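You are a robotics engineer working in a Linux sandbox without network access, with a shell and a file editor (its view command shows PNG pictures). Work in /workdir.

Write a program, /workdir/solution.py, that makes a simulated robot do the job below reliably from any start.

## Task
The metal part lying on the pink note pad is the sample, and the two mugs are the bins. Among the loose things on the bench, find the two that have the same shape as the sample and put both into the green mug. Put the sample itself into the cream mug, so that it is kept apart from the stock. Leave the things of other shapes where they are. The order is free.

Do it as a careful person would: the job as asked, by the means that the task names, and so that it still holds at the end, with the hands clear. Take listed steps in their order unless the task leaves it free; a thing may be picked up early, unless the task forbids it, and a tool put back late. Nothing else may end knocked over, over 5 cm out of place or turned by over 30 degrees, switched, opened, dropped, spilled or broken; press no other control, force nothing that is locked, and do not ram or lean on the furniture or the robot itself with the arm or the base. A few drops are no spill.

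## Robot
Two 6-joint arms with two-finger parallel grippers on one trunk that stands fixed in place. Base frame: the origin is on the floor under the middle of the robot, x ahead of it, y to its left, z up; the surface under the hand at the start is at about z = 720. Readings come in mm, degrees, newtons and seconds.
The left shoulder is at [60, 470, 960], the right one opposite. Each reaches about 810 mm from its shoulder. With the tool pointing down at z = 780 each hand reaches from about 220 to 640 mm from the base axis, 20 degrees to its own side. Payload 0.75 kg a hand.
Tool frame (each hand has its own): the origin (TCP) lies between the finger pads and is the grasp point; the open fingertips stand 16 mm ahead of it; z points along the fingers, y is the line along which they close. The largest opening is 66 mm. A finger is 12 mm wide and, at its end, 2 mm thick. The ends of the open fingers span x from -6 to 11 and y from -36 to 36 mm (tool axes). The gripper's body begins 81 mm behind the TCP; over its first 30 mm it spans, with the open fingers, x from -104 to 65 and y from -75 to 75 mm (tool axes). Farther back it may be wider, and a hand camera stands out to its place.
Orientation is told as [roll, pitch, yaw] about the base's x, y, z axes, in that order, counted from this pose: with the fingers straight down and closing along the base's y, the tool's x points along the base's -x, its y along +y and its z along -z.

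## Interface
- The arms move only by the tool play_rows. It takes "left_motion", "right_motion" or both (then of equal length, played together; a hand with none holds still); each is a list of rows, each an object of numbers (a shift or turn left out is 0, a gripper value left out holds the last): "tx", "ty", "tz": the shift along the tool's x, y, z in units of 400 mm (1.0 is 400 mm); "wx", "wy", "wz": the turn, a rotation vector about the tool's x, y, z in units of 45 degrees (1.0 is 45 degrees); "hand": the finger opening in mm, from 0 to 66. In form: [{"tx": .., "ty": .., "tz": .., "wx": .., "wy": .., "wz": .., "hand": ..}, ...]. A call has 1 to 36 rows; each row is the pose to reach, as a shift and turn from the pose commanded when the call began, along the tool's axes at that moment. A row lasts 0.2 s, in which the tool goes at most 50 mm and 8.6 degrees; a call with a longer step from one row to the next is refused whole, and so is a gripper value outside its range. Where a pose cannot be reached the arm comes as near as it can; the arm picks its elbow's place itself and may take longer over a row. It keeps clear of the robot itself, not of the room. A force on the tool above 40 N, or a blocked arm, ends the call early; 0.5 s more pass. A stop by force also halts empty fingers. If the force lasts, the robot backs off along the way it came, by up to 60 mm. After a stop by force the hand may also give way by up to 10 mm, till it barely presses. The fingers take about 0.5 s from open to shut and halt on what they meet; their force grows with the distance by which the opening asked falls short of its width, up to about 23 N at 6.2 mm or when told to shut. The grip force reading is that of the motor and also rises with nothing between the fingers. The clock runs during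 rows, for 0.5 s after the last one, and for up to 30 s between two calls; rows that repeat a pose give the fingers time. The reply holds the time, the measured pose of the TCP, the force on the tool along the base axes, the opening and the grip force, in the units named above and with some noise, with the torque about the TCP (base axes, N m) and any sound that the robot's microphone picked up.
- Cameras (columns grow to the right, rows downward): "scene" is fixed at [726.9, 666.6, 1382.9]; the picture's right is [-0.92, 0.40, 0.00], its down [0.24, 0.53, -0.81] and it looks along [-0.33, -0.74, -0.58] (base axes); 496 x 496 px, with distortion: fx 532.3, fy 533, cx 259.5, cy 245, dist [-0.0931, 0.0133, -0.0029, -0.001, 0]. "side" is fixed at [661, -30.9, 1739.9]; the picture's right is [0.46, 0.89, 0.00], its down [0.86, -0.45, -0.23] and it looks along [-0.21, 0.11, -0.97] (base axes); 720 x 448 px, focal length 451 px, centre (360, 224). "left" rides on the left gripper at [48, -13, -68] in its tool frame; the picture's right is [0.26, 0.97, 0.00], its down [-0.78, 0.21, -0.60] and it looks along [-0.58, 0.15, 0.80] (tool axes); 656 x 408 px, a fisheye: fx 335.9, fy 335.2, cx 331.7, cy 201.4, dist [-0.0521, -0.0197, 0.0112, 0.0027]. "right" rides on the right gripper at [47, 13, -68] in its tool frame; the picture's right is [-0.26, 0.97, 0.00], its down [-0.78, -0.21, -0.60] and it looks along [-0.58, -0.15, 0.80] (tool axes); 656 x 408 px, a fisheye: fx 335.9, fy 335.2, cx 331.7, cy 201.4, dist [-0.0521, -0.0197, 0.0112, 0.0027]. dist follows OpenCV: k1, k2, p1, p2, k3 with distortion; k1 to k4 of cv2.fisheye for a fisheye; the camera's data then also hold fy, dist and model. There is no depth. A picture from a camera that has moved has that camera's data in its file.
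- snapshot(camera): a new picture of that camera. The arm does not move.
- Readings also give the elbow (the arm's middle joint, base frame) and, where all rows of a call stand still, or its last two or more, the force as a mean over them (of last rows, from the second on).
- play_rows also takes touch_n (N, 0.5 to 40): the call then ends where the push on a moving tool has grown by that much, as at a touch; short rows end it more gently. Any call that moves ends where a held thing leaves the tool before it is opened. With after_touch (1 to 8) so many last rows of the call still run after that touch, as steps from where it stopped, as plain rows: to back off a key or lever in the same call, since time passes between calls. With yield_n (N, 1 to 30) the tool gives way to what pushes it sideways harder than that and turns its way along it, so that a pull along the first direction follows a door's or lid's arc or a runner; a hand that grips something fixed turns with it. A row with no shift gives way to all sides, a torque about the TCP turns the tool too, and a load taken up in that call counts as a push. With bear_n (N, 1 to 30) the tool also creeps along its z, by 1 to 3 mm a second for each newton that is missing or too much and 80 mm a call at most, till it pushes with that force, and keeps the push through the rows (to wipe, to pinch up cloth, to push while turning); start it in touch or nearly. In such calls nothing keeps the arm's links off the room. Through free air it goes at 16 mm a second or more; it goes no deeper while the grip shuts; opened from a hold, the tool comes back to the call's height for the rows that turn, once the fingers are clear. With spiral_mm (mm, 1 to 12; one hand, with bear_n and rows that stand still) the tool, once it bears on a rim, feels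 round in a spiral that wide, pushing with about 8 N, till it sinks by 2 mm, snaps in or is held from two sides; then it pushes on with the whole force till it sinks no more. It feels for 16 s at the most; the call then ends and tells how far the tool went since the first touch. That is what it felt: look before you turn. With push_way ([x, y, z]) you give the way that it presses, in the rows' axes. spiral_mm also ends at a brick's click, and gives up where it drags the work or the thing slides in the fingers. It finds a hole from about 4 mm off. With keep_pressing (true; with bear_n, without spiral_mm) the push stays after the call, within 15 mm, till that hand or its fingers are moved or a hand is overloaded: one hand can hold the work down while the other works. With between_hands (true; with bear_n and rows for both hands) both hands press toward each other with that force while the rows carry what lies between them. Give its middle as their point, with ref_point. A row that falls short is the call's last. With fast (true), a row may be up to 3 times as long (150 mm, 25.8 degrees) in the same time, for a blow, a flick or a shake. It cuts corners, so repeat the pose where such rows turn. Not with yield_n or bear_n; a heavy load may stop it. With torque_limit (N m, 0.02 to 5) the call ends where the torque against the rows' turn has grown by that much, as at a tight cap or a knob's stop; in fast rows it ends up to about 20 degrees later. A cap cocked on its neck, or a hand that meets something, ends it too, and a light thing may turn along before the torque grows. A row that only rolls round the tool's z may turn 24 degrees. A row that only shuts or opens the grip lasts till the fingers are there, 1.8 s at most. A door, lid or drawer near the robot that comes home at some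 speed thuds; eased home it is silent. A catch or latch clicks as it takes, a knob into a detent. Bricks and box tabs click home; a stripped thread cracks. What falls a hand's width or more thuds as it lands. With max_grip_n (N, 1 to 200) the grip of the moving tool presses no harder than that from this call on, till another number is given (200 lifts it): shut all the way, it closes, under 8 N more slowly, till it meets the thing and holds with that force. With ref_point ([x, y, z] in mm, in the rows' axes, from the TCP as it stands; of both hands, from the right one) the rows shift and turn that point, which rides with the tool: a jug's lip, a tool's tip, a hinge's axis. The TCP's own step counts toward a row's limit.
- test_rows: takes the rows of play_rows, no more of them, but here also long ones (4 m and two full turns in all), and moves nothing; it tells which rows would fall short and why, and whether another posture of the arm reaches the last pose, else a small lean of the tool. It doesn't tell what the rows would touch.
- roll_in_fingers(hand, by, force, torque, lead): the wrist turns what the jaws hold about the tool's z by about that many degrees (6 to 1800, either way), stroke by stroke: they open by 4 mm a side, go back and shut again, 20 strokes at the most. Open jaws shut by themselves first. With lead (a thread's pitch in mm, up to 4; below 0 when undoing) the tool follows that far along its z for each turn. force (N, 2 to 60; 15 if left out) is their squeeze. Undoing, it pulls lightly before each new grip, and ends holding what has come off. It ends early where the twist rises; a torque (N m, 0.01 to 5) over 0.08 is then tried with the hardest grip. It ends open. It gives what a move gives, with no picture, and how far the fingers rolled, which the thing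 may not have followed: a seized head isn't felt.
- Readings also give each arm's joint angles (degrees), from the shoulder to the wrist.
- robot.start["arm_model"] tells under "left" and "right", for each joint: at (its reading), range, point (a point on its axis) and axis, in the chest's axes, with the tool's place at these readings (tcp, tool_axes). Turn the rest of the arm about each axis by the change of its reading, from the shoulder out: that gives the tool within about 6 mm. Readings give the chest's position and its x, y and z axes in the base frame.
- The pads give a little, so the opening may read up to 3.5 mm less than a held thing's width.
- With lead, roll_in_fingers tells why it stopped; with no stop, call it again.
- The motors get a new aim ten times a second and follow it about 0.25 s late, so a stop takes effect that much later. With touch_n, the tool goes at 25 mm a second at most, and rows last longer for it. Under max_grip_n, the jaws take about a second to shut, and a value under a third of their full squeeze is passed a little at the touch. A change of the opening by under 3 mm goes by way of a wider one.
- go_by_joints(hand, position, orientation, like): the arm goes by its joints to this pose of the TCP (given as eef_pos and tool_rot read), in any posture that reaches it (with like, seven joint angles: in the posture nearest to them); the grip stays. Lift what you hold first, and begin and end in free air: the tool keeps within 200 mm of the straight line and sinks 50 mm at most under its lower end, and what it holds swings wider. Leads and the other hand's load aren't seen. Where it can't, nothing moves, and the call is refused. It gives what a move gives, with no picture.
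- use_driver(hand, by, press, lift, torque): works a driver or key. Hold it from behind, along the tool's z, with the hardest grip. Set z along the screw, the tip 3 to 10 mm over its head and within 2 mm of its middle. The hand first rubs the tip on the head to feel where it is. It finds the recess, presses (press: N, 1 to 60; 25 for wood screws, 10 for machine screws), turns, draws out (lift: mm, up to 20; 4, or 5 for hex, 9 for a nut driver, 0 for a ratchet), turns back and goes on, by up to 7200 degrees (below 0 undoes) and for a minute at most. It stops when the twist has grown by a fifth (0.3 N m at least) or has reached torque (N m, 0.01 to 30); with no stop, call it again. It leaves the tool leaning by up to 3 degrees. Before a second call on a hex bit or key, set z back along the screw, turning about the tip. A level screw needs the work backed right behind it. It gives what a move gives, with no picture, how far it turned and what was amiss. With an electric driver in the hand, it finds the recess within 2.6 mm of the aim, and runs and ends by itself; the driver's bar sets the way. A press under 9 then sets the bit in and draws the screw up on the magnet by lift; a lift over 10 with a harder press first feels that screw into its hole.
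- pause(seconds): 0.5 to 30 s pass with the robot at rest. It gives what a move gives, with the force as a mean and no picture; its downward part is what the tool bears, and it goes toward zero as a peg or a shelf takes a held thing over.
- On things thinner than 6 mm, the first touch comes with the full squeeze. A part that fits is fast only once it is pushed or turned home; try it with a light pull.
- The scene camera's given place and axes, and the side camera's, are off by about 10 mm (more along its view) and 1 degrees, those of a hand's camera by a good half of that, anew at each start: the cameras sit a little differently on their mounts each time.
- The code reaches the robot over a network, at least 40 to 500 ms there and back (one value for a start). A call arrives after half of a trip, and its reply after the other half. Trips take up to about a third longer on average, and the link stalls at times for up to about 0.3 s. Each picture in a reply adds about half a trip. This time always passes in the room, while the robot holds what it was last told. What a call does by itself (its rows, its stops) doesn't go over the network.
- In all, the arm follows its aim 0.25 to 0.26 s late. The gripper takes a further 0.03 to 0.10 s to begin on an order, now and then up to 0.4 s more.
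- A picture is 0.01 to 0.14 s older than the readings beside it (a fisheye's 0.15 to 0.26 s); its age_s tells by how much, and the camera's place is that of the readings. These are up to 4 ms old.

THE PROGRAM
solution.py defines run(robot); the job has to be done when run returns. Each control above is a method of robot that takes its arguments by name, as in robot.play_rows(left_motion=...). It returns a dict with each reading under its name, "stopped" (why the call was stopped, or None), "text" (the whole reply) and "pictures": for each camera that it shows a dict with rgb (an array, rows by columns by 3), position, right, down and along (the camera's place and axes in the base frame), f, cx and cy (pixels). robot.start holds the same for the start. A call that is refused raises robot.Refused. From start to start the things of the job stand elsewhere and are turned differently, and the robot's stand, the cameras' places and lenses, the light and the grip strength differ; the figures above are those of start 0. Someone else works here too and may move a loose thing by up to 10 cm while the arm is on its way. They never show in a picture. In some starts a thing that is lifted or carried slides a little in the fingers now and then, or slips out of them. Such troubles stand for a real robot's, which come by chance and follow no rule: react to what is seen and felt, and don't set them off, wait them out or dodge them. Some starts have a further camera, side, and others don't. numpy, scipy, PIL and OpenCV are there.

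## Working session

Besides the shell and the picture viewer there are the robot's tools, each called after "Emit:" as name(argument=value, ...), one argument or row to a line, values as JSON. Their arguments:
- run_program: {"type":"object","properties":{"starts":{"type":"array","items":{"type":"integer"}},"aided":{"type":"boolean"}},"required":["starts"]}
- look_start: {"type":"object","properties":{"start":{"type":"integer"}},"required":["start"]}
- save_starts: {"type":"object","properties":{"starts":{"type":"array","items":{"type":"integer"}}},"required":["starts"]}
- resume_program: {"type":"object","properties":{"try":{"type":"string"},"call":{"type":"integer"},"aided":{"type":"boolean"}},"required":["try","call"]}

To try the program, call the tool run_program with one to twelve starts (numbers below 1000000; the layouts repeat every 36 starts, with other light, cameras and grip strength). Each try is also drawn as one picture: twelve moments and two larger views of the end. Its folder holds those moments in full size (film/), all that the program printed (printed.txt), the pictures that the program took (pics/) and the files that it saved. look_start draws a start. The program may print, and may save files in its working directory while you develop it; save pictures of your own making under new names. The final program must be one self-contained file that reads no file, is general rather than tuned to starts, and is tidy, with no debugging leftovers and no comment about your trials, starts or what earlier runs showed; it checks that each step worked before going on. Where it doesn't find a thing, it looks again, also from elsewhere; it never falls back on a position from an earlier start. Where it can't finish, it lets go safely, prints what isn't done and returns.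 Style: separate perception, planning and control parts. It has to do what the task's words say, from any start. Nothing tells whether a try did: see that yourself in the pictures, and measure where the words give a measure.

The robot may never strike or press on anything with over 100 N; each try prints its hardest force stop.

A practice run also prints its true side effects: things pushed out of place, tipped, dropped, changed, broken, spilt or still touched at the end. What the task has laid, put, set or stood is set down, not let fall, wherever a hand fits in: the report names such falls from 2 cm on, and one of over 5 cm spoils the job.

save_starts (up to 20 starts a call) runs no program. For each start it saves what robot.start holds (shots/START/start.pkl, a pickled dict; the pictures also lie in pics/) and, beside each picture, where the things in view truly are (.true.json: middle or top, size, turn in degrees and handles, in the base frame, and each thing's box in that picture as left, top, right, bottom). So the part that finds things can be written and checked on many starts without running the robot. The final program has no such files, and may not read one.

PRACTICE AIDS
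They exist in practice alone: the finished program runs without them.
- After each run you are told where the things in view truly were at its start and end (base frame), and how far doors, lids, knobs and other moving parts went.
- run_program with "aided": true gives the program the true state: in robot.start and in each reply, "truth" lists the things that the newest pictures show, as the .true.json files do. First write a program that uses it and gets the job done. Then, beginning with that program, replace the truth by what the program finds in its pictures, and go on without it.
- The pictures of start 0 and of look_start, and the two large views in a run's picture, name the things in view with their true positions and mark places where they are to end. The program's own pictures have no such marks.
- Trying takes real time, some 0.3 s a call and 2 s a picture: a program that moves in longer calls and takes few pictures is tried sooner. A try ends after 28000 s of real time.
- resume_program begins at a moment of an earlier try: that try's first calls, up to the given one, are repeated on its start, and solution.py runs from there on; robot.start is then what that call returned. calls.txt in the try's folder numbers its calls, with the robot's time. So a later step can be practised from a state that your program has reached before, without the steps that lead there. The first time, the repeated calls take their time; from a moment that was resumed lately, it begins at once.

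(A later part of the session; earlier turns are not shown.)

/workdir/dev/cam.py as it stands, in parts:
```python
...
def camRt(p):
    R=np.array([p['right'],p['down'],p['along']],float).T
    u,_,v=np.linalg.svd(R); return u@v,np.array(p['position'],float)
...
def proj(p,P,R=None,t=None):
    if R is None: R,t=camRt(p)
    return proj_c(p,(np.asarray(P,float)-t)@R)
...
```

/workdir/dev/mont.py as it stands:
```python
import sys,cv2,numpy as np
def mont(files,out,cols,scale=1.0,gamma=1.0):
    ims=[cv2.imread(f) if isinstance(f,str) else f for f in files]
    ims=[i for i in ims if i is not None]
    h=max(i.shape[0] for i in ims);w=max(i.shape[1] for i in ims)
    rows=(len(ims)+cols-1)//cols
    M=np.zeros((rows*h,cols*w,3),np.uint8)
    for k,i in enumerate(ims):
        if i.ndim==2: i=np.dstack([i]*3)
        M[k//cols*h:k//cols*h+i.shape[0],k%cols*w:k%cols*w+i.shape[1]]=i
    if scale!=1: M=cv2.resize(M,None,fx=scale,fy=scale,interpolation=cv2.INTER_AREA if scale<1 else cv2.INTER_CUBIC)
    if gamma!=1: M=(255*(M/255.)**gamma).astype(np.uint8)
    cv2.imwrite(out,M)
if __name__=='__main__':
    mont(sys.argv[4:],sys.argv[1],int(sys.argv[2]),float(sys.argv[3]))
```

View /workdir/dev/m1.png

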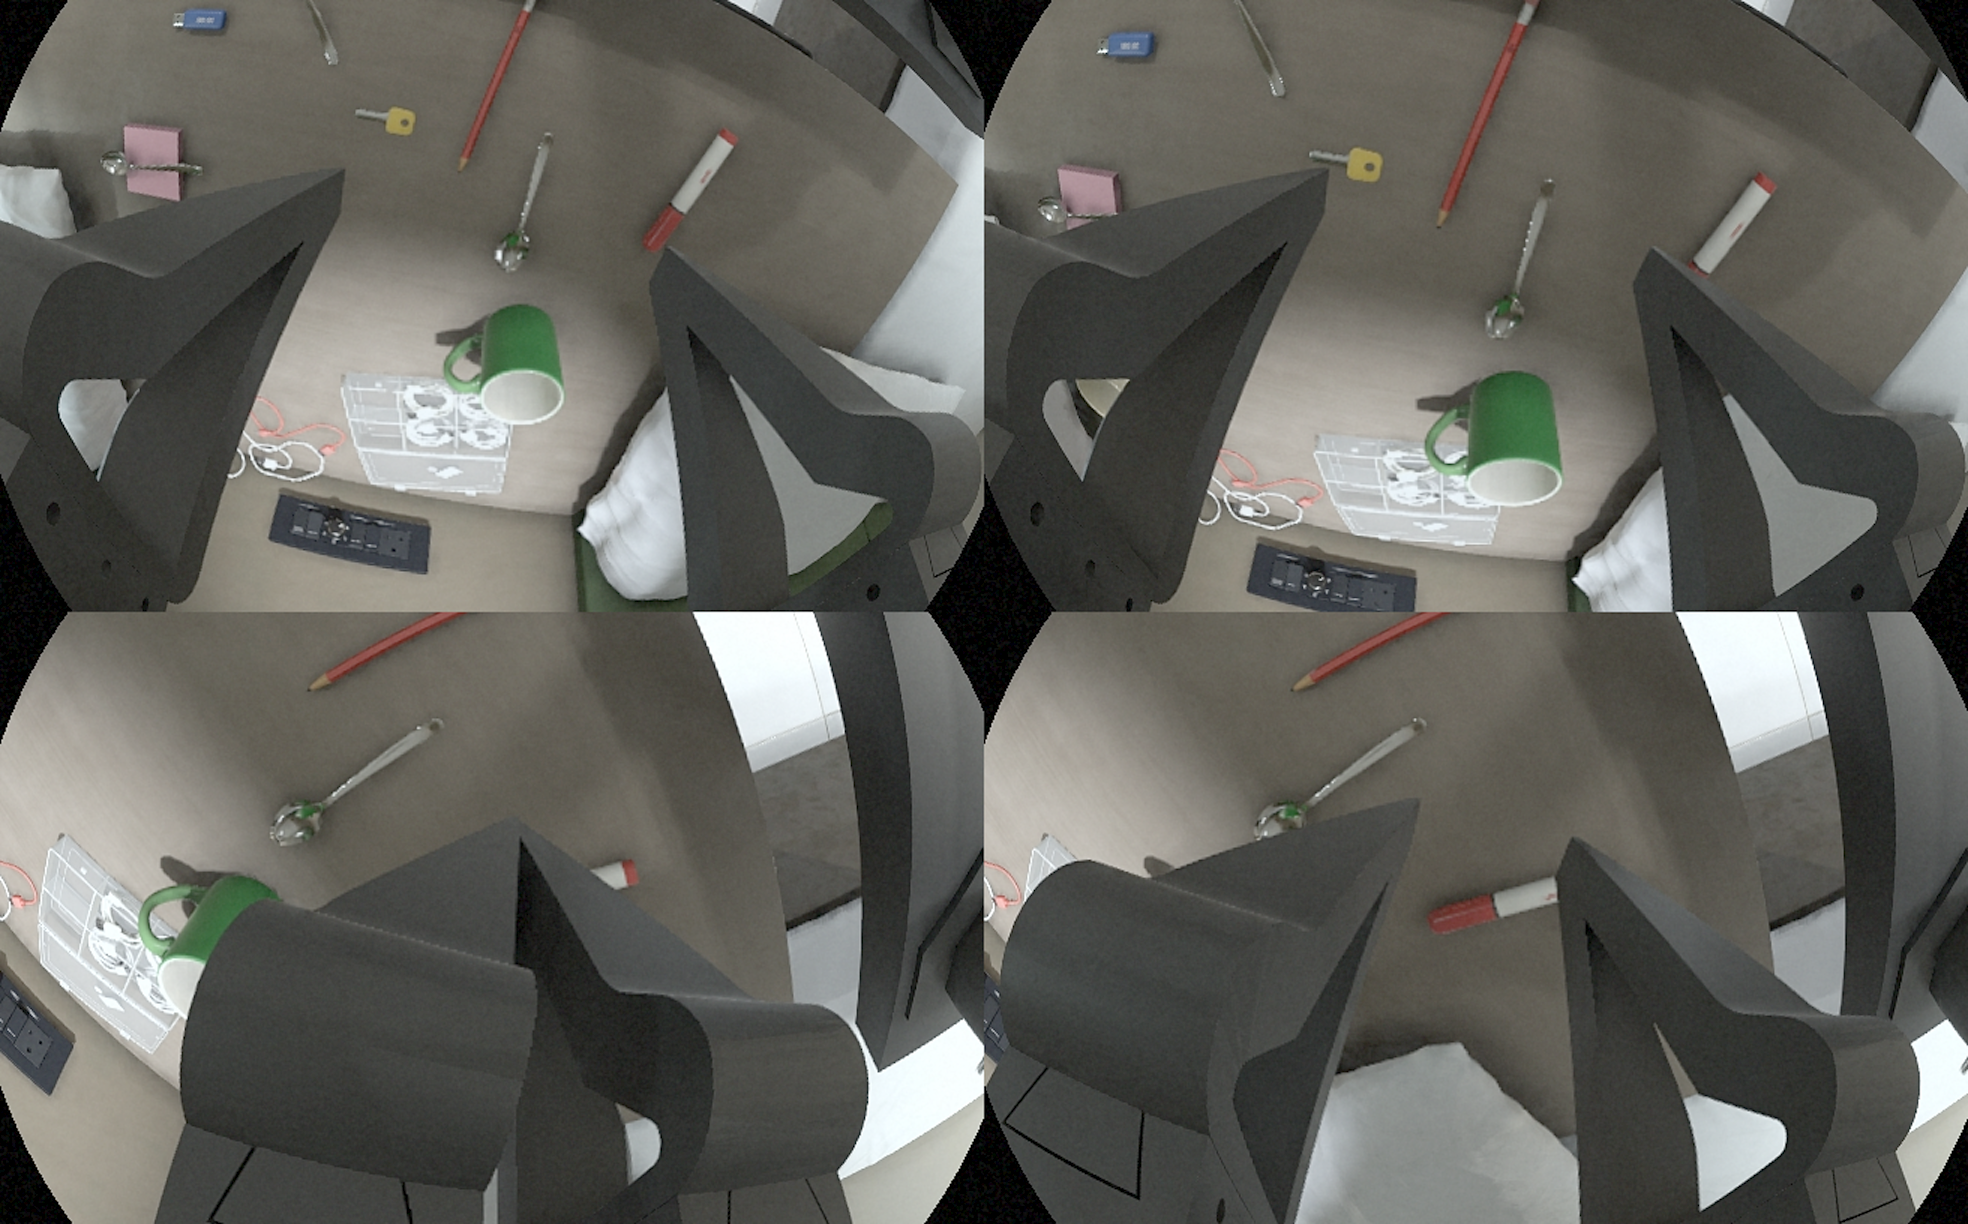

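```bash
cd /workdir; cat > dev/kin.py <<'E'
import numpy as np
from scipy.spatial.transform import Rotation as Ro
DOWN=np.diag([-1.,1,-1])
def rotv(v): return Ro.from_rotvec(v).as_matrix()
def logv(R): return Ro.from_matrix(R).as_rotvec()
def from_rpy(r): return Ro.from_euler('xyz',r,degrees=True).as_matrix()@DOWN
def to_rpy(R): return Ro.from_matrix(R@DOWN).as_euler('xyz',degrees=True)
def toolR(heading,pitch):
    return rotv([0,0,np.radians(heading)])@rotv([0,-np.radians(pitch),0])@DOWN
class Kin:
    def __init__(s,start,side):
        m=start['arm_model'][side];s.m=m;s.side=side;s.sg=1 if side=='right' else -1
        s.c=np.array([0,0,960.])
        s.P=np.array(m['point'])+s.c;s.A=np.array(m['axis']);s.at=np.array(m['at']);s.rng=np.array(m['range'])
        s.tcp=np.array(m['tcp'])+s.c
        u,_,v=np.linalg.svd(np.array(m['tool_axes']).T);s.R=u@v
        s.sh=s.P[1];s.l1=np.linalg.norm(s.P[3]-s.P[1]);s.l2=np.linalg.norm(s.P[5]-s.P[3]);s.l3=np.linalg.norm(s.tcp-s.P[5])
        e=s.P[3]-s.P[1];h=np.radians(s.sg*s.at[0])
        s.off=np.degrees(np.arctan2(e[0]*np.cos(h)+e[1]*np.sin(h),e[2]))-s.at[1]
    def fk(s,q,frames=False):
        R=np.eye(3);t=np.zeros(3);F=[]
        for p,a,d in zip(s.P,s.A,np.radians(np.array(q)-s.at)):
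            F.append((R@p+t,R@a))
            Q=rotv(a*d);t=t+R@(p-Q@p);R=R@Q
        if frames: return R@s.tcp+t,R@s.R,F
        return R@s.tcp+t,R@s.R
    def ik(s,p,R,flip=False):
        w=p-s.l3*R[:,2]-s.sh
        h=np.arctan2(w[1],w[0]);r=np.hypot(w[0],w[1]);d=np.hypot(r,w[2])
        if d>s.l1+s.l2-1: return None
        b=np.arccos((d*d-s.l1**2-s.l2**2)/(2*s.l1*s.l2))
        a=np.arctan2(r,w[2])-np.arctan2(s.l2*np.sin(b),s.l1+s.l2*np.cos(b))
        F=rotv([0,0,h])@rotv([0,a+b,0]);M=F.T@R
        k=-1 if flip else 1
        q6=k*np.arccos(np.clip(M[2,2],-1,1));q5=np.arctan2(k*M[1,2],k*M[0,2]);q7=np.arctan2(k*M[2,1],-k*M[2,0])
        q=np.degrees([s.sg*h,a,0,b,s.sg*q5,q6,s.sg*q7]);q[1]-=s.off;q[3]+=s.off
        return q
    def ok(s,q,m=3):
        i=[0,1,3,4,5,6]
        return q is not None and (q[i]>s.rng[i,0]+m).all() and (q[i]<s.rng[i,1]-m).all()
if __name__=='__main__':
    import pickle
    d=pickle.load(open('/workdir/shots/3/start.pkl','rb'))
    for sd in('left','right'):
        k=Kin(d,sd);print(k.l1,k.l2,k.l3,k.off)
        print(k.ik(np.array(d[sd+'_eef_pos']),from_rpy(d[sd+'_tool_rot'])),d[sd+'_joint angles'])
        q=[20,30,0,60,40,-50,100];print(k.ik(*k.fk(q),True))
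E
python3 dev/kin.py
cat > solution.py <<'E'
import sys; sys.path.insert(0,'/workdir/dev')
from kin import *
import pickle
def run(robot):
    rs=np.random.RandomState(1);log=[]
    st=robot.start
    pad=[t for t in st['truth'] if t['name']=='pencil'][0]['centre']
    K={s:Kin(st,s) for s in('left','right')}
    def park(s):
        sg=1 if s=='left' else -1
        robot.go_by_joints(hand=s,position=[330,sg*470,1080],orientation=[0,0,0])
    park('left');park('right')
    for s in('left','right'):
        k=K[s];n=0;sg=1 if s=='left' else -1
        while n<28:
            R=toolR(rs.uniform(-180,180),rs.uniform(-35,25))@rotv(np.radians([rs.uniform(-20,20),0,0]))
            tgt=np.array([pad[0]+rs.uniform(30,130),pad[1]-100+sg*rs.uniform(0,120),720])
            al=R@np.array([-.4,0,.9]);cam=tgt-al*rs.uniform(300,450)
            p=cam-R@np.array([48,0,-68])
            q=k.ik(p,R)
            if p[2]<940 or p[0]<230 or not k.ok(q,10) or q[5]<25 or abs(q[4])>90: continue
            try: r=robot.go_by_joints(hand=s,position=list(p),orientation=list(to_rpy(R)),like=list(q))
            except robot.Refused as e:
                print('refused',e);continue
            r=robot.pause(seconds=0.7)
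            sn=robot.snapshot(camera=s)
            log.append(dict(side=s,p=p,R=R,q=q,r=r,pic=sn['pictures'][s],truth=sn['truth']))
            print(s,np.round(q),np.round(r[s+'_joint angles']-q,1),np.round(r[s+'_eef_pos']-p,1),r['stopped'])
            n+=1
        park(s)
    pickle.dump(dict(start=st,log=log),open('cal.pkl','wb'))
    print(log[-1]['truth'][0])
E
```

```text
305.84003989013604 299.9806827114039 199.7162737485355 11.24023785391573
[52.73868783 21.13317845  0.         72.32679968  0.09408542 87.24085548
 52.63140234] [52.8, 21.2, 0.0, 72.2, 0.1, 87.3, 52.6]
[ 20.00867841  30.00277534   0.          59.98769711  40.05973691
 -49.99083103  99.9944519 ]
305.87031565681565 299.9578303695371 199.71407061096127 11.218807385276202
[ 5.98371758e+01  1.08616006e+01  0.00000000e+00  7.09228098e+01
 -4.37990128e-02  9.88850078e+01  5.97290929e+01] [59.8, 10.9, 0.0, 70.9, 0.0, 99.0, 59.7]
[ 20.00386076  29.98696635   0.          60.00936069  40.06828557
 -49.99569662 100.00806707]
```

Emit:
run_program(
  starts=[0,15,16],
  aided=true,
)

```text
start 0: the program ran to its end; ended at 272 s after 172 calls; force stops 0; side effects: none; picture: runs/004_start0/film.png
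truly, at the start (base frame, mm): teaspoon middle [462.0, 207.0, 727.0], turned 1.0 degrees; mug middle [612.0, 229.0, 767.0], turned -75.0 degrees; teaspoon middle [316.0, -15.0, 727.0], turned -151.0 degrees; teaspoon middle [495.0, -170.0, 736.0], turned -90.0 degrees; mug middle [652.0, -118.0, 767.0], turned 48.0 degrees; usb stick middle [345.0, -120.0, 724.0], turned -90.0 degrees; pencil middle [360.0, 150.0, 724.0], turned -5.0 degrees; sticky notes middle [495.0, -170.0, 725.0], turned -90.0 degrees; room key middle [415.0, 70.0, 721.0], turned -90.0 degrees; marker pen middle [400.0, 340.0, 729.0], turned -10.0 degrees
truly, at the end (base frame, mm): teaspoon middle [462.0, 207.0, 727.0], turned 1.0 degrees; mug middle [612.0, 229.0, 767.0], turned -75.0 degrees; teaspoon middle [316.0, -15.0, 727.0], turned -151.0 degrees; teaspoon middle [495.0, -170.0, 736.0], turned -90.0 degrees; mug middle [652.0, -118.0, 767.0], turned 48.0 degrees; marker pen middle [400.0, 340.0, 729.0], turned -10.0 degrees
truly, parts that move: right bench drawer slides from 0 (shut) to 360 (open) mm: 0 at the start, 0 to 0 on the way, 0 at the end; left bench drawer slides from 0 (shut) to 360 (open) mm: 0 at the start, 0 to 0 on the way, 0 at the end
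 -7.4] None
right [  61.   25.    0.   77.  -23.   66. -108.] [-0.1  2.7  0.  -0.2  0.3  0.5  0.2] [ -0.4  -1.6 -23.4] None
right [58.  9.  0. 93.  3. 61. 46.] [ 0.   2.1  0.   0.2  0.1  0.2 -0.2] [ -0.7  -0.1 -17.7] None
right [ 48.  30.   0.  70.  -9.  69. -86.] [ 0.1  0.3  0.   0.8  0.2 -0.2  0.2] [-3.7 -0.9 -7.5] None
right [ 55.  32.   0.  52. -21.  94. -74.] [-0.   0.3  0.   0.8  0.3 -0.3 -0.3] [-1.1 -0.7 -7. ] None
right [ 80.  46.   0.  29. -41. 112. -61.] [-0.1  0.2  0.   1.   0.4 -0.2 -0.1] [-0.  -0.1 -7.5] None
right [ 47.   5.   0. 100.  21.  49. 115.] [ 0.2  2.2  0.  -0.2 -0.3  0.5 -0.2] [ -0.3   0.9 -17.6] None
right [ 46.  24.   0.  73. -10.  75. -58.] [ 0.1  0.3  0.   0.8  0.3 -0.2 -0. ] [-2.8 -0.5 -6.7] None
right [  38.   28.    0.   73.   11.   61. -153.] [ 0.1  0.3  0.   0.3 -0.2 -0.  -0.1] [-1.4 -0.3 -4.3] None
right [  60.   32.    0.   70.  -19.   64. -132.] [-0.1  0.2  0.   0.9  0.3 -0.2 -0.2] [-1.3 -3.1 -7.3] None
right [  42.   28.    0.   67.   -3.   68. -131.] [ 0.2  2.6  0.   0.6 -0.3 -0.  -0.2] [ -2.2  -0.9 -29.5] None
right [  68.   28.    0.   75.  -32.   67. -100.] [-0.1  1.4  0.  -0.2  0.6  0.  -0.1] [  0.1   0.1 -12.1] None
right [54. 23.  0. 67. 11. 80. 56.] [ 0.2  2.5  0.   0.6 -0.3  0.2 -0.2] [ -0.6  -0.2 -26.2] None
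right [  60.   26.    0.   67.  -20.   66. -123.] [-0.2  0.4  0.   0.3  0.3  0.3 -0.1] [-0.6 -2.  -6.8] None
right [ 43.  30.   0.  69.   9.  74. -49.] [ 0.1  0.3  0.   0.1 -0.2 -0.1 -0.3] [-0.3  0.1 -3.2] None
right [ 40.  51.   0.  33.   5.  83. -94.] [ 0.2  0.4  0.   0.8 -0.2 -0.1  0.3] [-2.3 -0.3 -8.8] None
right [  44.   40.    0.   54.   11.   72. -162.] [-0.1  2.8  0.   0.1 -0.2  0.   0.2] [ -0.4  -3.  -29.6] None
right [  29.   26.    0.   74.   15.   67. -135.] [ 0.   2.5  0.   0.2 -0.1  0.  -0.4] [ -0.9  -0.4 -23.9] None
right [ 50.  16.   0.  73.   5.  62. 146.] [-0.2  2.3  0.   0.9  0.2 -0.  -0.5] [  1.2   0.3 -27.3] None
right [  29.   31.    0.   52.    8.   85. -121.] [ 0.1  0.4  0.   0.6 -0.1 -0.   0. ] [-1.5 -0.2 -7.4] None
right [ 51.   2.   0.  97.  -3.  73. -14.] [-0.2  2.1  0.  -0.1  0.3  0.4 -0.4] [  0.8   0.1 -14. ] None
right [59. 17.  0. 89. -1. 63. 18.] [-0.2  0.2  0.   0.7  0.1  0.3 -0.3] [-1.  -4.6 -5.9] None
right [ 46.  20.   0.  83.  -5.  59. -67.] [ 0.2  0.4  0.   0.5 -0.   0.3  0.3] [-2.6 -1.7 -7.2] None
{'name': 'teaspoon', 'centre': [462.0, 207.0, 727.0], 'size': [140.0, 29.0, 14.0], 'yaw': 1.0, 'tilt': 0, 'foot_top_z': [720.0, 734.0], 'handles': [[443.0, 206.0, 727.0]]}

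start 15: the program ran to its end; ended at 246 s after 172 calls; force stops 0; side effects: none; picture: runs/004_start15/film.png
truly, at the start (base frame, mm): teaspoon middle [470.0, 193.0, 727.0], turned -170.0 degrees; mug middle [508.0, 57.0, 767.0], turned 135.0 degrees; teaspoon middle [356.0, -96.0, 727.0], turned -166.0 degrees; teaspoon middle [445.0, -220.0, 736.0], turned -90.0 degrees; mug middle [661.0, -106.0, 767.0], turned 70.0 degrees; pencil middle [310.0, 100.0, 724.0], turned -5.0 degrees; room key middle [365.0, 20.0, 721.0], turned -90.0 degrees; sticky notes middle [445.0, -220.0, 725.0], turned -90.0 degrees; usb stick middle [295.0, -170.0, 724.0], turned -90.0 degrees; marker pen middle [350.0, 290.0, 729.0], turned -10.0 degrees
truly, at the end (base frame, mm): teaspoon middle [470.0, 193.0, 727.0], turned -170.0 degrees; mug middle [508.0, 57.0, 767.0], turned 135.0 degrees; teaspoon middle [356.0, -96.0, 727.0], turned -166.0 degrees; teaspoon middle [445.0, -220.0, 736.0], turned -90.0 degrees; mug middle [661.0, -106.0, 767.0], turned 70.0 degrees; marker pen middle [350.0, 290.0, 729.0], turned -10.0 degrees; sticky notes middle [445.0, -220.0, 725.0], turned -90.0 degrees
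truly, parts that move: left bench drawer slides from 0 (shut) to 360 (open) mm: 0 at the start, 0 to 0 on the way, 0 at the end; right bench drawer slides from 0 (shut) to 360 (open) mm: 0 at the start, 0 to 0 on the way, 0 at the end
-1.4 -5.3] None
right [  63.   12.    0.   96.  -25.   61. -102.] [-0.1  2.3  0.  -0.1  0.1  0.3  0.2] [ -0.1  -1.2 -17.8] None
right [ 61.  -3.   0. 108.   2.  58.  48.] [-0.1  2.   0.  -0.1  0.2  0.3 -0.6] [  0.2   0.5 -13.1] None
right [ 69.  33.   0.  56. -20. 111. -18.] [-0.1  0.3  0.   0.6  0.2 -0.2  0.3] [-0.  -1.1 -5.2] None
right [ 47.  35.   0.  52.   3. 108.   7.] [ 0.1  0.5  0.   0.5 -0.1  0.2 -0.2] [-1.5 -1.1 -5.8] None
right [ 72.  38.   0.  47. -11.  90. 127.] [-0.1  0.2  0.   1.   0.3  0.1 -0.1] [-0.7 -3.5 -7.4] None
right [ 48.  16.   0.  92. -10.  61. -85.] [ 0.1  2.5  0.  -0.1 -0.   0.2  0. ] [ -1.6  -0.3 -19.1] None
right [ 56.  16.   0.  78. -21.  86. -69.] [-0.1  2.2  0.   0.8  0.3 -0.4 -0.4] [  0.1   0.2 -21. ] None
right [ 73.  40.   0.  34.  -7. 103. 101.] [-0.1  0.3  0.   0.7  0.  -0.3 -0.2] [ 1.2 -0.5 -6.7] None
right [ 48.  -8.   0. 115.  21.  47. 115.] [ 0.1  1.9  0.  -0.1 -0.2  0.3 -0.3] [  0.2   0.7 -12.7] None
right [ 47.  10.   0.  93. -11.  69. -57.] [ 0.1  0.1  0.   0.8  0.2 -0.2  0.4] [-2.8 -1.1 -5.3] None
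right [  37.   15.    0.   94.   12.   53. -156.] [ 0.1  0.1  0.   0.2 -0.2  0.3  0.4] [-1.9 -0.6 -2.7] None
right [ 35.  53.   0.  27.  28. 107.  96.] [ 0.1  0.3  0.   0.9 -0.5 -0.5 -0.6] [-0.7  0.  -7.9] None
right [  63.   19.    0.   91.  -22.   57. -126.] [-0.2  2.4  0.   0.1  0.3 -0.   0.1] [ -0.3  -2.5 -21.2] None
right [ 34.  37.   0.  60.  33.  81. 104.] [ 0.2  0.2  0.   0.9 -0.5 -0.4 -0.4] [-1.6 -1.3 -7.5] None
right [  42.   14.    0.   89.   -3.   60. -131.] [-0.1  2.4  0.   0.   0.2  0.1  0.1] [  0.4  -0.4 -20.1] None
right [ 72.  16.   0.  94. -34.  64. -93.] [-0.1  0.9  0.  -0.   0.1 -0.1 -0.3] [ 0.3  0.2 -6.3] None
right [56.  9.  0. 88. 11. 73. 56.] [ 0.1  2.3  0.   0.7 -0.1 -0.1 -0.2] [ -0.6  -0.4 -21.3] None
right [  62.   12.    0.   88.  -22.   60. -118.] [-0.1  0.2  0.   0.1  0.2  0.4  0.4] [-0.6 -1.8 -3.3] None
right [ 66.  30.   0.  48.   1. 103. 107.] [-0.2  0.5  0.   0.3  0.1 -0.  -0.2] [ 1.1 -0.5 -6.2] None
right [ 43.  16.   0.  91.  10.  66. -51.] [ 0.2  2.6  0.  -0.2 -0.3  0.4  0.1] [ -1.6  -0.7 -18.9] None
right [ 39.  30.   0.  70.   6.  67. -97.] [ 0.1  0.5  0.   0.5 -0.1  0.1  0.3] [-2.9 -0.7 -7.3] None
right [  43.   24.    0.   81.   12.   61. -165.] [-0.1  2.6  0.  -0.1  0.   0.3  0.1] [ -0.5  -2.5 -23.4] None
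{'name': 'teaspoon', 'centre': [470.0, 193.0, 727.0], 'size': [140.0, 29.0, 14.0], 'yaw': -170.0, 'tilt': 0, 'foot_top_z': [720.0, 734.0], 'handles': [[489.0, 196.0, 727.0]]}

start 16: the program ran to its end; ended at 244 s after 172 calls; force stops 0; side effects: none; picture: runs/004_start16/film.png
truly, at the start (base frame, mm): teaspoon middle [490.0, 203.0, 727.0], turned -94.0 degrees; mug middle [533.0, 23.0, 767.0], turned -73.0 degrees; teaspoon middle [280.0, -17.0, 727.0], turned -111.0 degrees; teaspoon middle [445.0, -220.0, 736.0], turned -90.0 degrees; mug middle [611.0, -141.0, 767.0], turned -137.0 degrees; usb stick middle [295.0, -170.0, 724.0], turned -90.0 degrees; pencil middle [310.0, 100.0, 724.0], turned -5.0 degrees; room key middle [365.0, 20.0, 721.0], turned -90.0 degrees; sticky notes middle [445.0, -220.0, 725.0], turned -90.0 degrees; marker pen middle [350.0, 290.0, 729.0], turned -10.0 degrees
truly, at the end (base frame, mm): teaspoon middle [490.0, 203.0, 727.0], turned -94.0 degrees; mug middle [533.0, 23.0, 767.0], turned -73.0 degrees; teaspoon middle [280.0, -17.0, 727.0], turned -111.0 degrees; teaspoon middle [445.0, -220.0, 736.0], turned -90.0 degrees; mug middle [611.0, -141.0, 767.0], turned -137.0 degrees; marker pen middle [350.0, 290.0, 729.0], turned -10.0 degrees; sticky notes middle [445.0, -220.0, 725.0], turned -90.0 degrees
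truly, parts that move: left bench drawer slides from 0 (shut) to 360 (open) mm: 0 at the start, 0 to 0 on the way, 0 at the end; right bench drawer slides from 0 (shut) to 360 (open) mm: 0 at the start, 0 to 0 on the way, 0 at the end
] [-1.5 -1.3 -5.3] None
right [  63.   12.    0.   96.  -25.   61. -102.] [-0.2  2.   0.   0.3  0.1  0.   0.6] [ -0.3  -2.4 -17.9] None
right [ 61.  -3.   0. 108.   2.  58.  48.] [ 0.1  1.9  0.  -0.  -0.3  0.2 -0.1] [ -0.    0.3 -13.4] None
right [ 69.  33.   0.  56. -20. 111. -18.] [-0.2  0.2  0.   0.6  0.3 -0.3  0.1] [-0.1 -1.4 -5.2] None
right [ 47.  35.   0.  52.   3. 108.   7.] [ 0.   0.4  0.   0.6 -0.   0.3 -0.3] [-1.9 -1.7 -5.4] None
right [ 72.  38.   0.  47. -11.  90. 127.] [-0.1  0.4  0.   0.5  0.3  0.3 -0.1] [-0.4 -2.8 -6.6] None
right [ 48.  16.   0.  92. -10.  61. -85.] [ 0.2  2.4  0.  -0.  -0.   0.2  0.4] [ -2.4  -0.7 -19.6] None
right [ 56.  16.   0.  78. -21.  86. -69.] [-0.1  2.2  0.   0.6  0.2 -0.2 -0.2] [  0.7  -0.1 -20.7] None
right [ 73.  40.   0.  34.  -7. 103. 101.] [-0.   0.4  0.   0.7 -0.3 -0.3 -0.2] [ 1.1 -0.8 -6.5] None
right [ 48.  -8.   0. 115.  21.  47. 115.] [ 0.1  1.9  0.  -0.1 -0.2  0.4 -0.1] [ -0.3   0.5 -13.1] None
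right [ 47.  10.   0.  93. -11.  69. -57.] [0.1 0.3 0.  0.5 0.  0.1 0.2] [-2.5 -1.  -4.7] None
right [  37.   15.    0.   94.   12.   53. -156.] [ 0.1  0.2  0.   0.  -0.2  0.3  0. ] [-1.3 -0.5 -2.9] None
right [ 35.  53.   0.  27.  28. 107.  96.] [ 0.1  0.6  0.   0.4 -0.4 -0.1 -0.4] [-0.5 -0.3 -7.7] None
right [  63.   18.    0.   91.  -22.   57. -126.] [-0.3  2.4  0.   0.1  0.5  0.1 -0.1] [ -0.3  -2.9 -20.9] None
right [ 34.  37.   0.  60.  33.  81. 104.] [ 0.2  0.4  0.   0.4 -0.6 -0.1  0.1] [-1.6 -1.1 -7.8] None
right [  42.   14.    0.   89.   -3.   60. -131.] [-0.1  2.3  0.   0.  -0.1  0.2  0.6] [  0.2  -1.3 -19.6] None
right [ 72.  16.   0.  94. -34.  64. -93.] [-0.   0.2  0.  -0.   0.1 -0.1 -0.1] [-0.   0.3 -1.8] None
right [56.  9.  0. 88. 11. 73. 56.] [ 0.2  2.3  0.   0.4 -0.4  0.1 -0.2] [ -0.1   0.1 -20.6] None
right [  62.   12.    0.   88.  -22.   60. -118.] [-0.1  0.1  0.   0.2  0.1  0.1  0.4] [-0.3 -1.5 -2.6] None
right [ 66.  30.   0.  48.   1. 103. 107.] [-0.   0.3  0.   0.6 -0.3 -0.1 -0.4] [ 1.2 -1.1 -5.9] None
right [ 43.  16.   0.  91.  10.  66. -51.] [ 0.2  2.4  0.  -0.1 -0.3  0.5  0.4] [ -2.1  -0.9 -18.1] None
right [ 39.  30.   0.  70.   6.  67. -97.] [ 0.2  0.3  0.   0.6 -0.3 -0.   0.4] [-3.1 -0.8 -6.3] None
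right [  26.   13.    0.   94.   16.   61. -139.] [ 0.2  2.3  0.  -0.1 -0.4  0.3  0.5] [ -1.3   0.1 -18.2] None
{'name': 'teaspoon', 'centre': [490.0, 203.0, 727.0], 'size': [140.0, 29.0, 14.0], 'yaw': -94.0, 'tilt': 0, 'foot_top_z': [720.0, 734.0], 'handles': [[491.0, 222.0, 727.0]]}
```

```bash
cd /workdir; head -30 runs/004_start0/printed.txt; python3 - <<'E'
import sys,pickle; sys.path.insert(0,'dev')
from mont import mont
d=pickle.load(open('runs/004_start15/cal.pkl','rb'))
mont([l['pic']['rgb'][...,::-1] for l in d['log'][::5]],'dev/m1.png',3,1,0.6)
E
```

```text
left [ 47.  31.   0.  51. -15.  99. -69.] [-0.1  0.4  0.   0.8  0.1 -0.2  0.3] [-0.5  0.9 -7.3] None
left [ 61.  47.   0.  41. -18.  92. 149.] [-0.2  0.5  0.   0.5  0.3  0.3 -0.5] [-0.8  3.1 -7.7] None
left [ 13.   8.   0. 103.  19.  61. -77.] [ 0.3  2.   0.  -0.1 -0.5  0.2  0.5] [ -1.4  -0.3 -14.2] None
left [  46.  -15.    0.  128.  -24.   34. -117.] [ 0.   1.5  0.   0.  -0.2  0.3  0.6] [ 0.2  1.  -9.9] None
left [20. 32.  0. 67. 32. 98. 46.] [ 0.2  0.1  0.   0.9 -0.4 -0.4 -0.1] [-2.6  0.2 -6.2] None
left [ 67.  21.   0.  84. -10.  68.  87.] [-0.2  2.3  0.   0.1  0.2  0.2 -0.2] [ -0.2   1.8 -19.6] None
left [39. 13.  0. 79. 23. 80. 86.] [ 0.2  2.1  0.   0.6 -0.3  0.1  0.1] [ -0.6  -0.8 -20.4] None
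left [33. 13.  0. 75.  4. 99. -6.] [ 0.1  2.1  0.   0.6  0.2 -0.   0.1] [  0.4  -2.  -17.5] None
left [ 16. -10.   0. 124.  19.  58. -60.] [ 0.3  1.6  0.  -0.1 -0.5  0.3  0.3] [-0.7 -0.1 -8. ] None
left [ 23.  34.   0.  51.   6. 104. -54.] [-0.2  0.3  0.   0.8  0.1 -0.3 -0.2] [-0.7  1.5 -6. ] None
left [ 34.  32.   0.  50.   5. 114.   1.] [-0.2  1.5  0.   0.6  0.1 -0.  -0.1] [  1.1   0.7 -14.5] None
left [ 35.  18.   0.  66. -11.  92. -75.] [-0.2  2.2  0.   0.1  0.3 -0.   0. ] [  2.8  -1.3 -18.4] None
left [59. 28.  0. 69. -9. 82. 86.] [-0.1  0.4  0.   0.   0.1  0.3 -0.2] [ 0.4  1.2 -3.4] None
left [ 57.  43.   0.  49. -26. 106. -36.] [ 0.1  0.3  0.   0.6  0.5 -0.1 -0. ] [-2.5  0.  -6.1] None
left [  2.   5.   0. 101.  22.  79. -69.] [ 0.2  2.1  0.  -0.3 -0.3  0.4  0.3] [  0.2  -0.2 -12.1] None
left [ 43.   9.   0. 105.  10.  33. 148.] [-0.1  0.2  0.   0.1 -0.1  0.1  0.1] [ 0.   1.6 -2.5] None
left [40.  5.  0. 83. 15. 80. 88.] [ 0.1  2.   0.   0.9 -0.  -0.3  0.1] [  0.8  -1.4 -19.6] None
left [  12.   -0.    0.  109.   18.   58. -117.] [ 0.2  1.7  0.   0.1 -0.3 -0.   0.5] [ -0.6  -0.8 -12.7] None
left [27. 28.  0. 71. 24. 82. 91.] [-0.1  0.4  0.   0.5 -0.3  0.1 -0.3] [-1.2  2.9 -6.9] None
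left [ 18.  -3.   0. 107.  13.  67. -89.] [ 0.3  1.7  0.  -0.  -0.2  0.2  0.2] [ -0.1  -1.1 -11.3] None
left [ 34. -13.   0. 115.   2.  68.  -9.] [-0.2  1.5  0.  -0.1  0.2  0.1 -0.3] [ 1.3 -0.6 -8. ] None
left [  28.    9.    0.   88.    1.   65. -124.] [ 0.3  0.2  0.   0.7 -0.2  0.1  0.3] [-3.2 -0.  -6.6] None
left [ 51.  11.   0.  87.  -5.  63. 150.] [-0.2  0.3  0.   0.6  0.1 -0.  -0.2] [-0.7  2.3 -6.2] None
left [32. 15.  0. 84. 23. 80. 43.] [ 0.2  0.3  0.   0.5 -0.4  0.   0.2] [-2.4  1.  -6.1] None
left [  61.   26.    0.   71.  -30.   65. -130.] [-0.1  0.3  0.   0.8  0.2  0.2  0.2] [-1.1  3.2 -8.6] None
left [ 25.  -1.   0. 112.  14.  58. -45.] [ 0.   1.8  0.  -0.2 -0.1  0.5 -0.3] [ -1.    0.5 -11.4] None
left [ 44.   9.   0. 100.  13.  61.  78.] [-0.2  0.2  0.   0.7 -0.  -0.  -0.4] [-1.4  3.7 -5.4] None
left [20. 10.  0. 86. 20. 95.  5.] [ 0.2  0.2  0.   0.7 -0.3 -0.2 -0.1] [-1.7  0.8 -4.8] None
right [ 46.  43.   0.  43.   1.  87. -71.] [-0.   0.4  0.   0.8 -0.2  0.2  0. ] [-1.7 -2.4 -8.5] None
right [ 68.  38.   0.  49. -24.  98. -30.] [-0.2  2.9  0.  -0.1  0.5  0.  -0.4] [  1.    1.  -25.2] None
```

View /workdir/dev/m1.png

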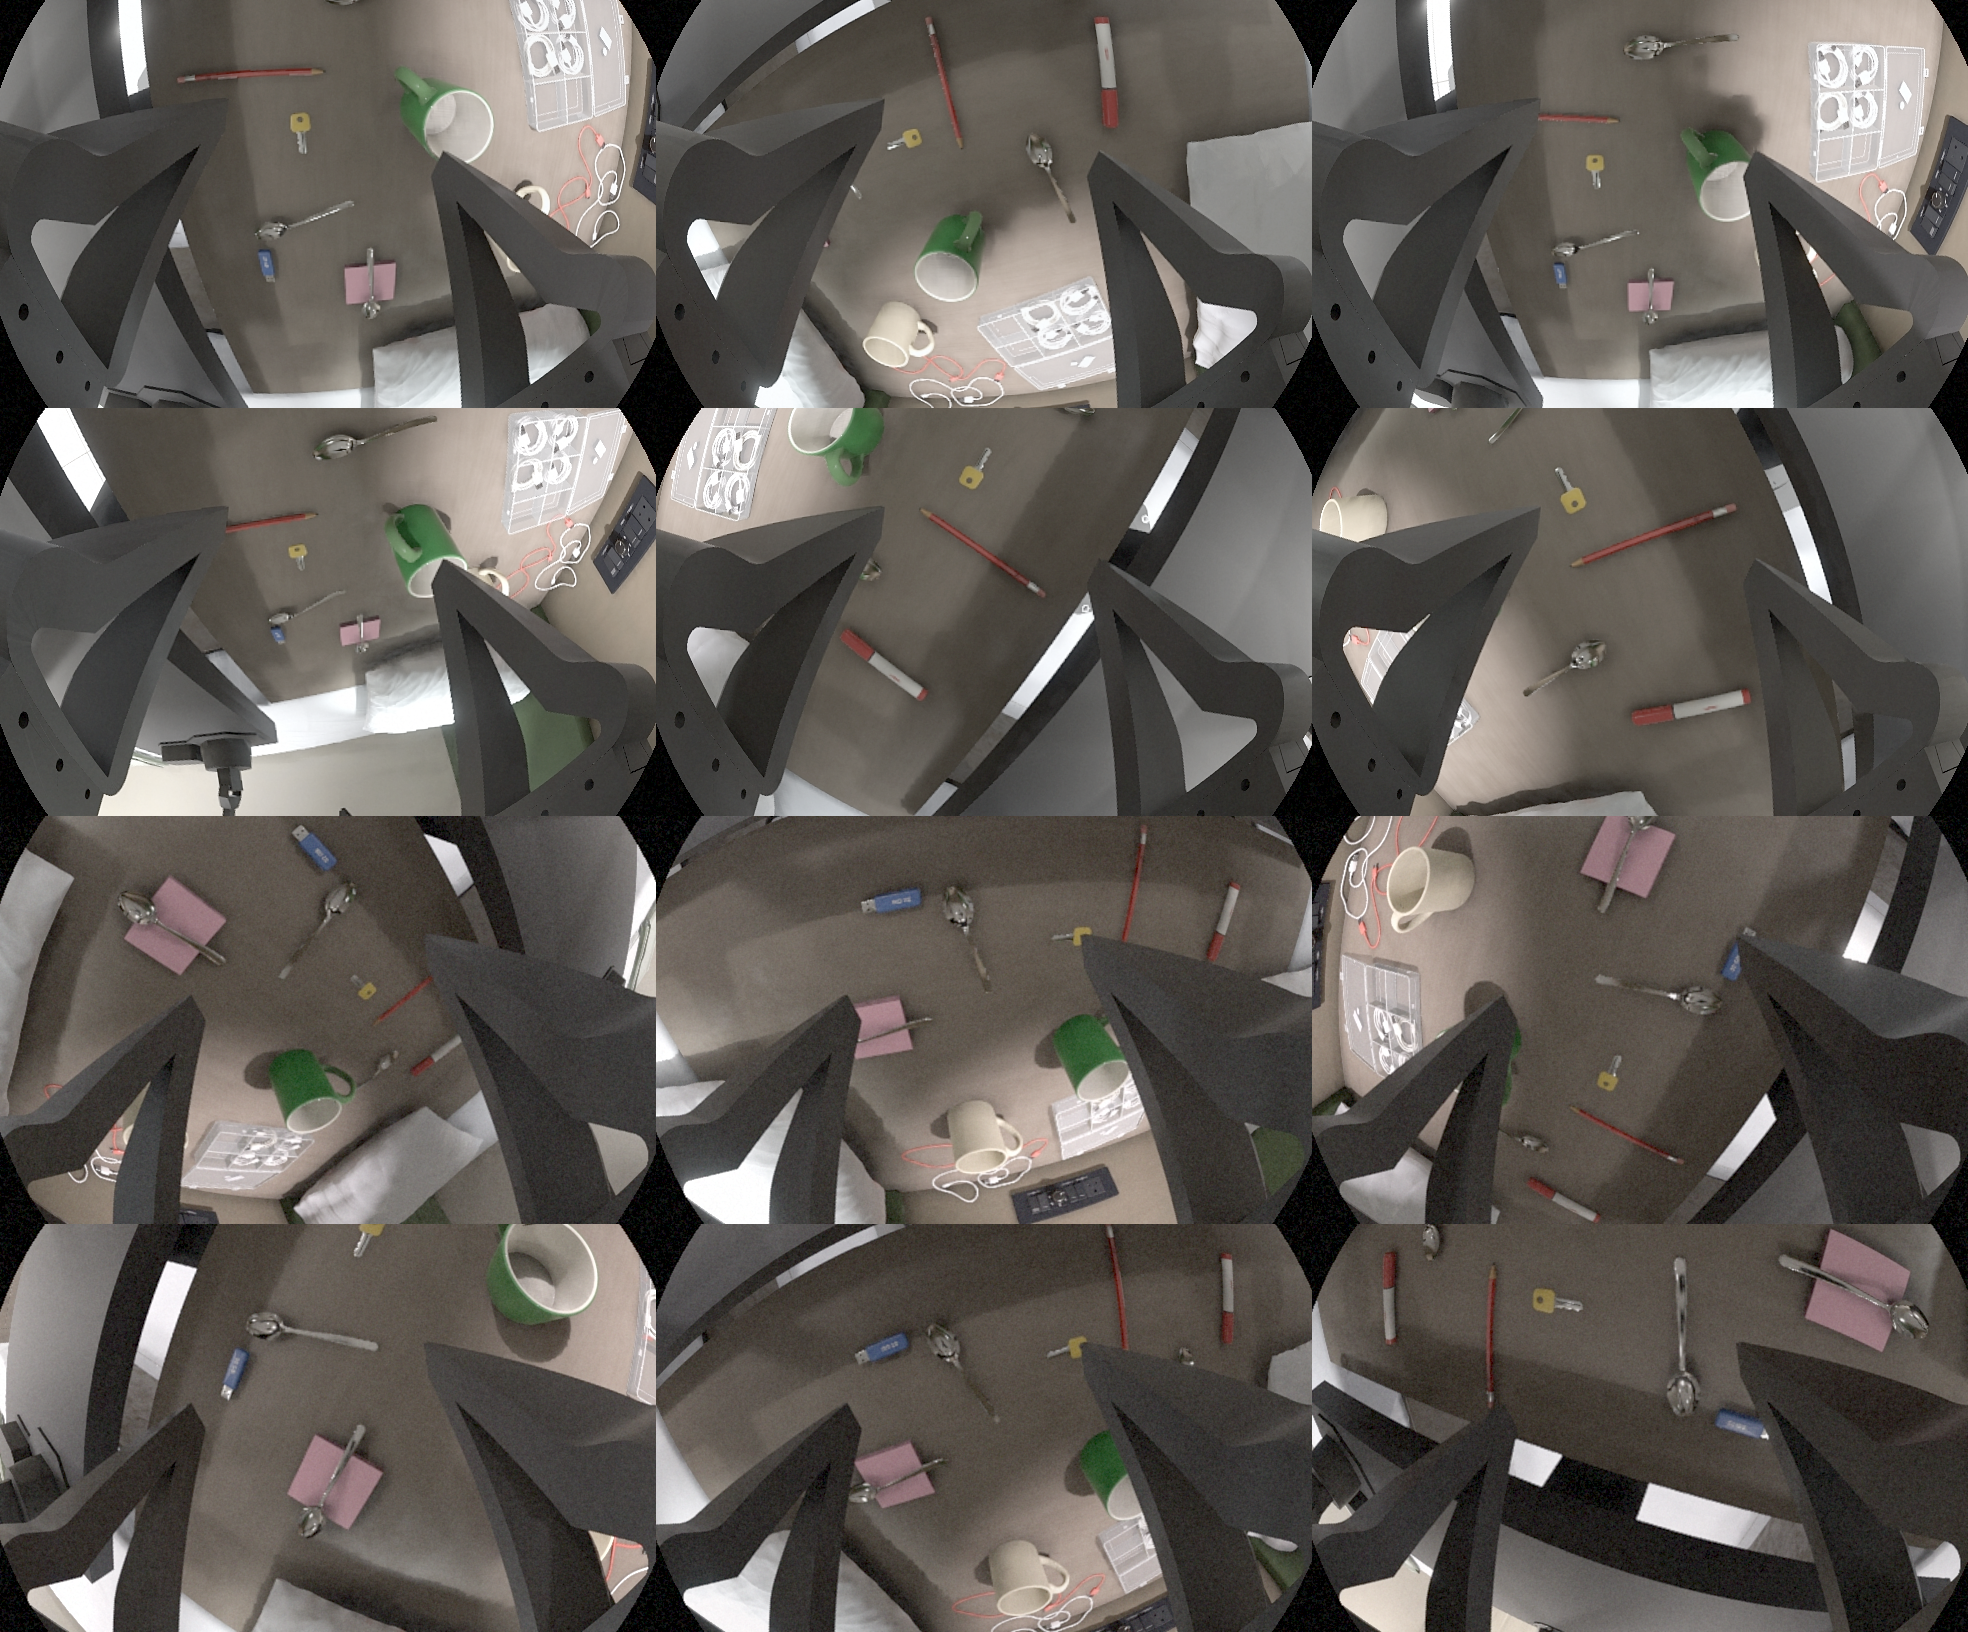

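```bash
cd /workdir; cat > dev/vis.py <<'E'
import sys; sys.path.insert(0,'/workdir/dev')
from cam import *
from kin import *
from mont import mont
import cv2
def rays_c(p,u):
    x=(u[...,0]-p['cx'])/p['f'];y=(u[...,1]-p['cy'])/p['fy'];td=np.hypot(x,y)+1e-12;th=td.copy();k=p['dist']
    for _ in range(8): th=td/(1+k[0]*th**2+k[1]*th**4+k[2]*th**6+k[3]*th**8)
    return np.stack([np.sin(th)*x/td,np.sin(th)*y/td,np.cos(th)],-1)
def ortho(p,x0,x1,y0,y1,res=1,z=724,R=None,t=None,img=None):
    X,Y=np.meshgrid(np.arange(x0,x1,res),np.arange(y0,y1,res),indexing='ij')
    u=proj(p,np.stack([X,Y,0*X+z],-1),R,t).astype(np.float32)
    return cv2.remap(p['rgb'] if img is None else img,u[...,0],u[...,1],cv2.INTER_CUBIC),u
E
python3 - <<'E'
import sys; sys.path.insert(0,'/workdir/dev')
from vis import *
ims=[]
for s in (0,15,16):
    d=pickle.load(open(f'runs/004_start{s}/cal.pkl','rb'))
    for sd in('left','right'):
        I=np.array([l['pic']['rgb'] for l in d['log'] if l['side']==sd])
        ims.append((np.exp(np.log(I+3.).mean(0))*2.5).clip(0,255).astype(np.uint8)[...,::-1])
        l=[l for l in d['log'] if l['side']==sd][3]
        R=from_rpy(l['r'][sd+'_tool_rot']);Rc,tc=camRt(l['pic'])
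        print(s,sd,(R.T@(tc-l['r'][sd+'_eef_pos'])).round(1),(R.T@Rc).T.round(3).tolist())
mont(ims,'dev/m1.png',2,1.5)
E
```

```text
0 left [ 48.  -13.8 -67.5] [[0.255, 0.967, -0.001], [-0.778, 0.205, -0.594], [-0.574, 0.152, 0.804]]
0 right [ 48.2  13.7 -67.8] [[-0.254, 0.967, 0.001], [-0.775, -0.203, -0.598], [-0.578, -0.153, 0.801]]
15 left [ 48.3 -11.  -67.4] [[0.256, 0.967, 0.001], [-0.777, 0.206, -0.595], [-0.576, 0.151, 0.804]]
15 right [ 49.   12.4 -67.9] [[-0.256, 0.967, 0.0], [-0.777, -0.206, -0.595], [-0.575, -0.153, 0.803]]
16 left [ 48.4 -13.1 -67. ] [[0.256, 0.967, -0.0], [-0.776, 0.205, -0.596], [-0.576, 0.153, 0.803]]
16 right [ 47.2  11.6 -68.2] [[-0.256, 0.967, -0.001], [-0.776, -0.207, -0.597], [-0.577, -0.152, 0.803]]
```

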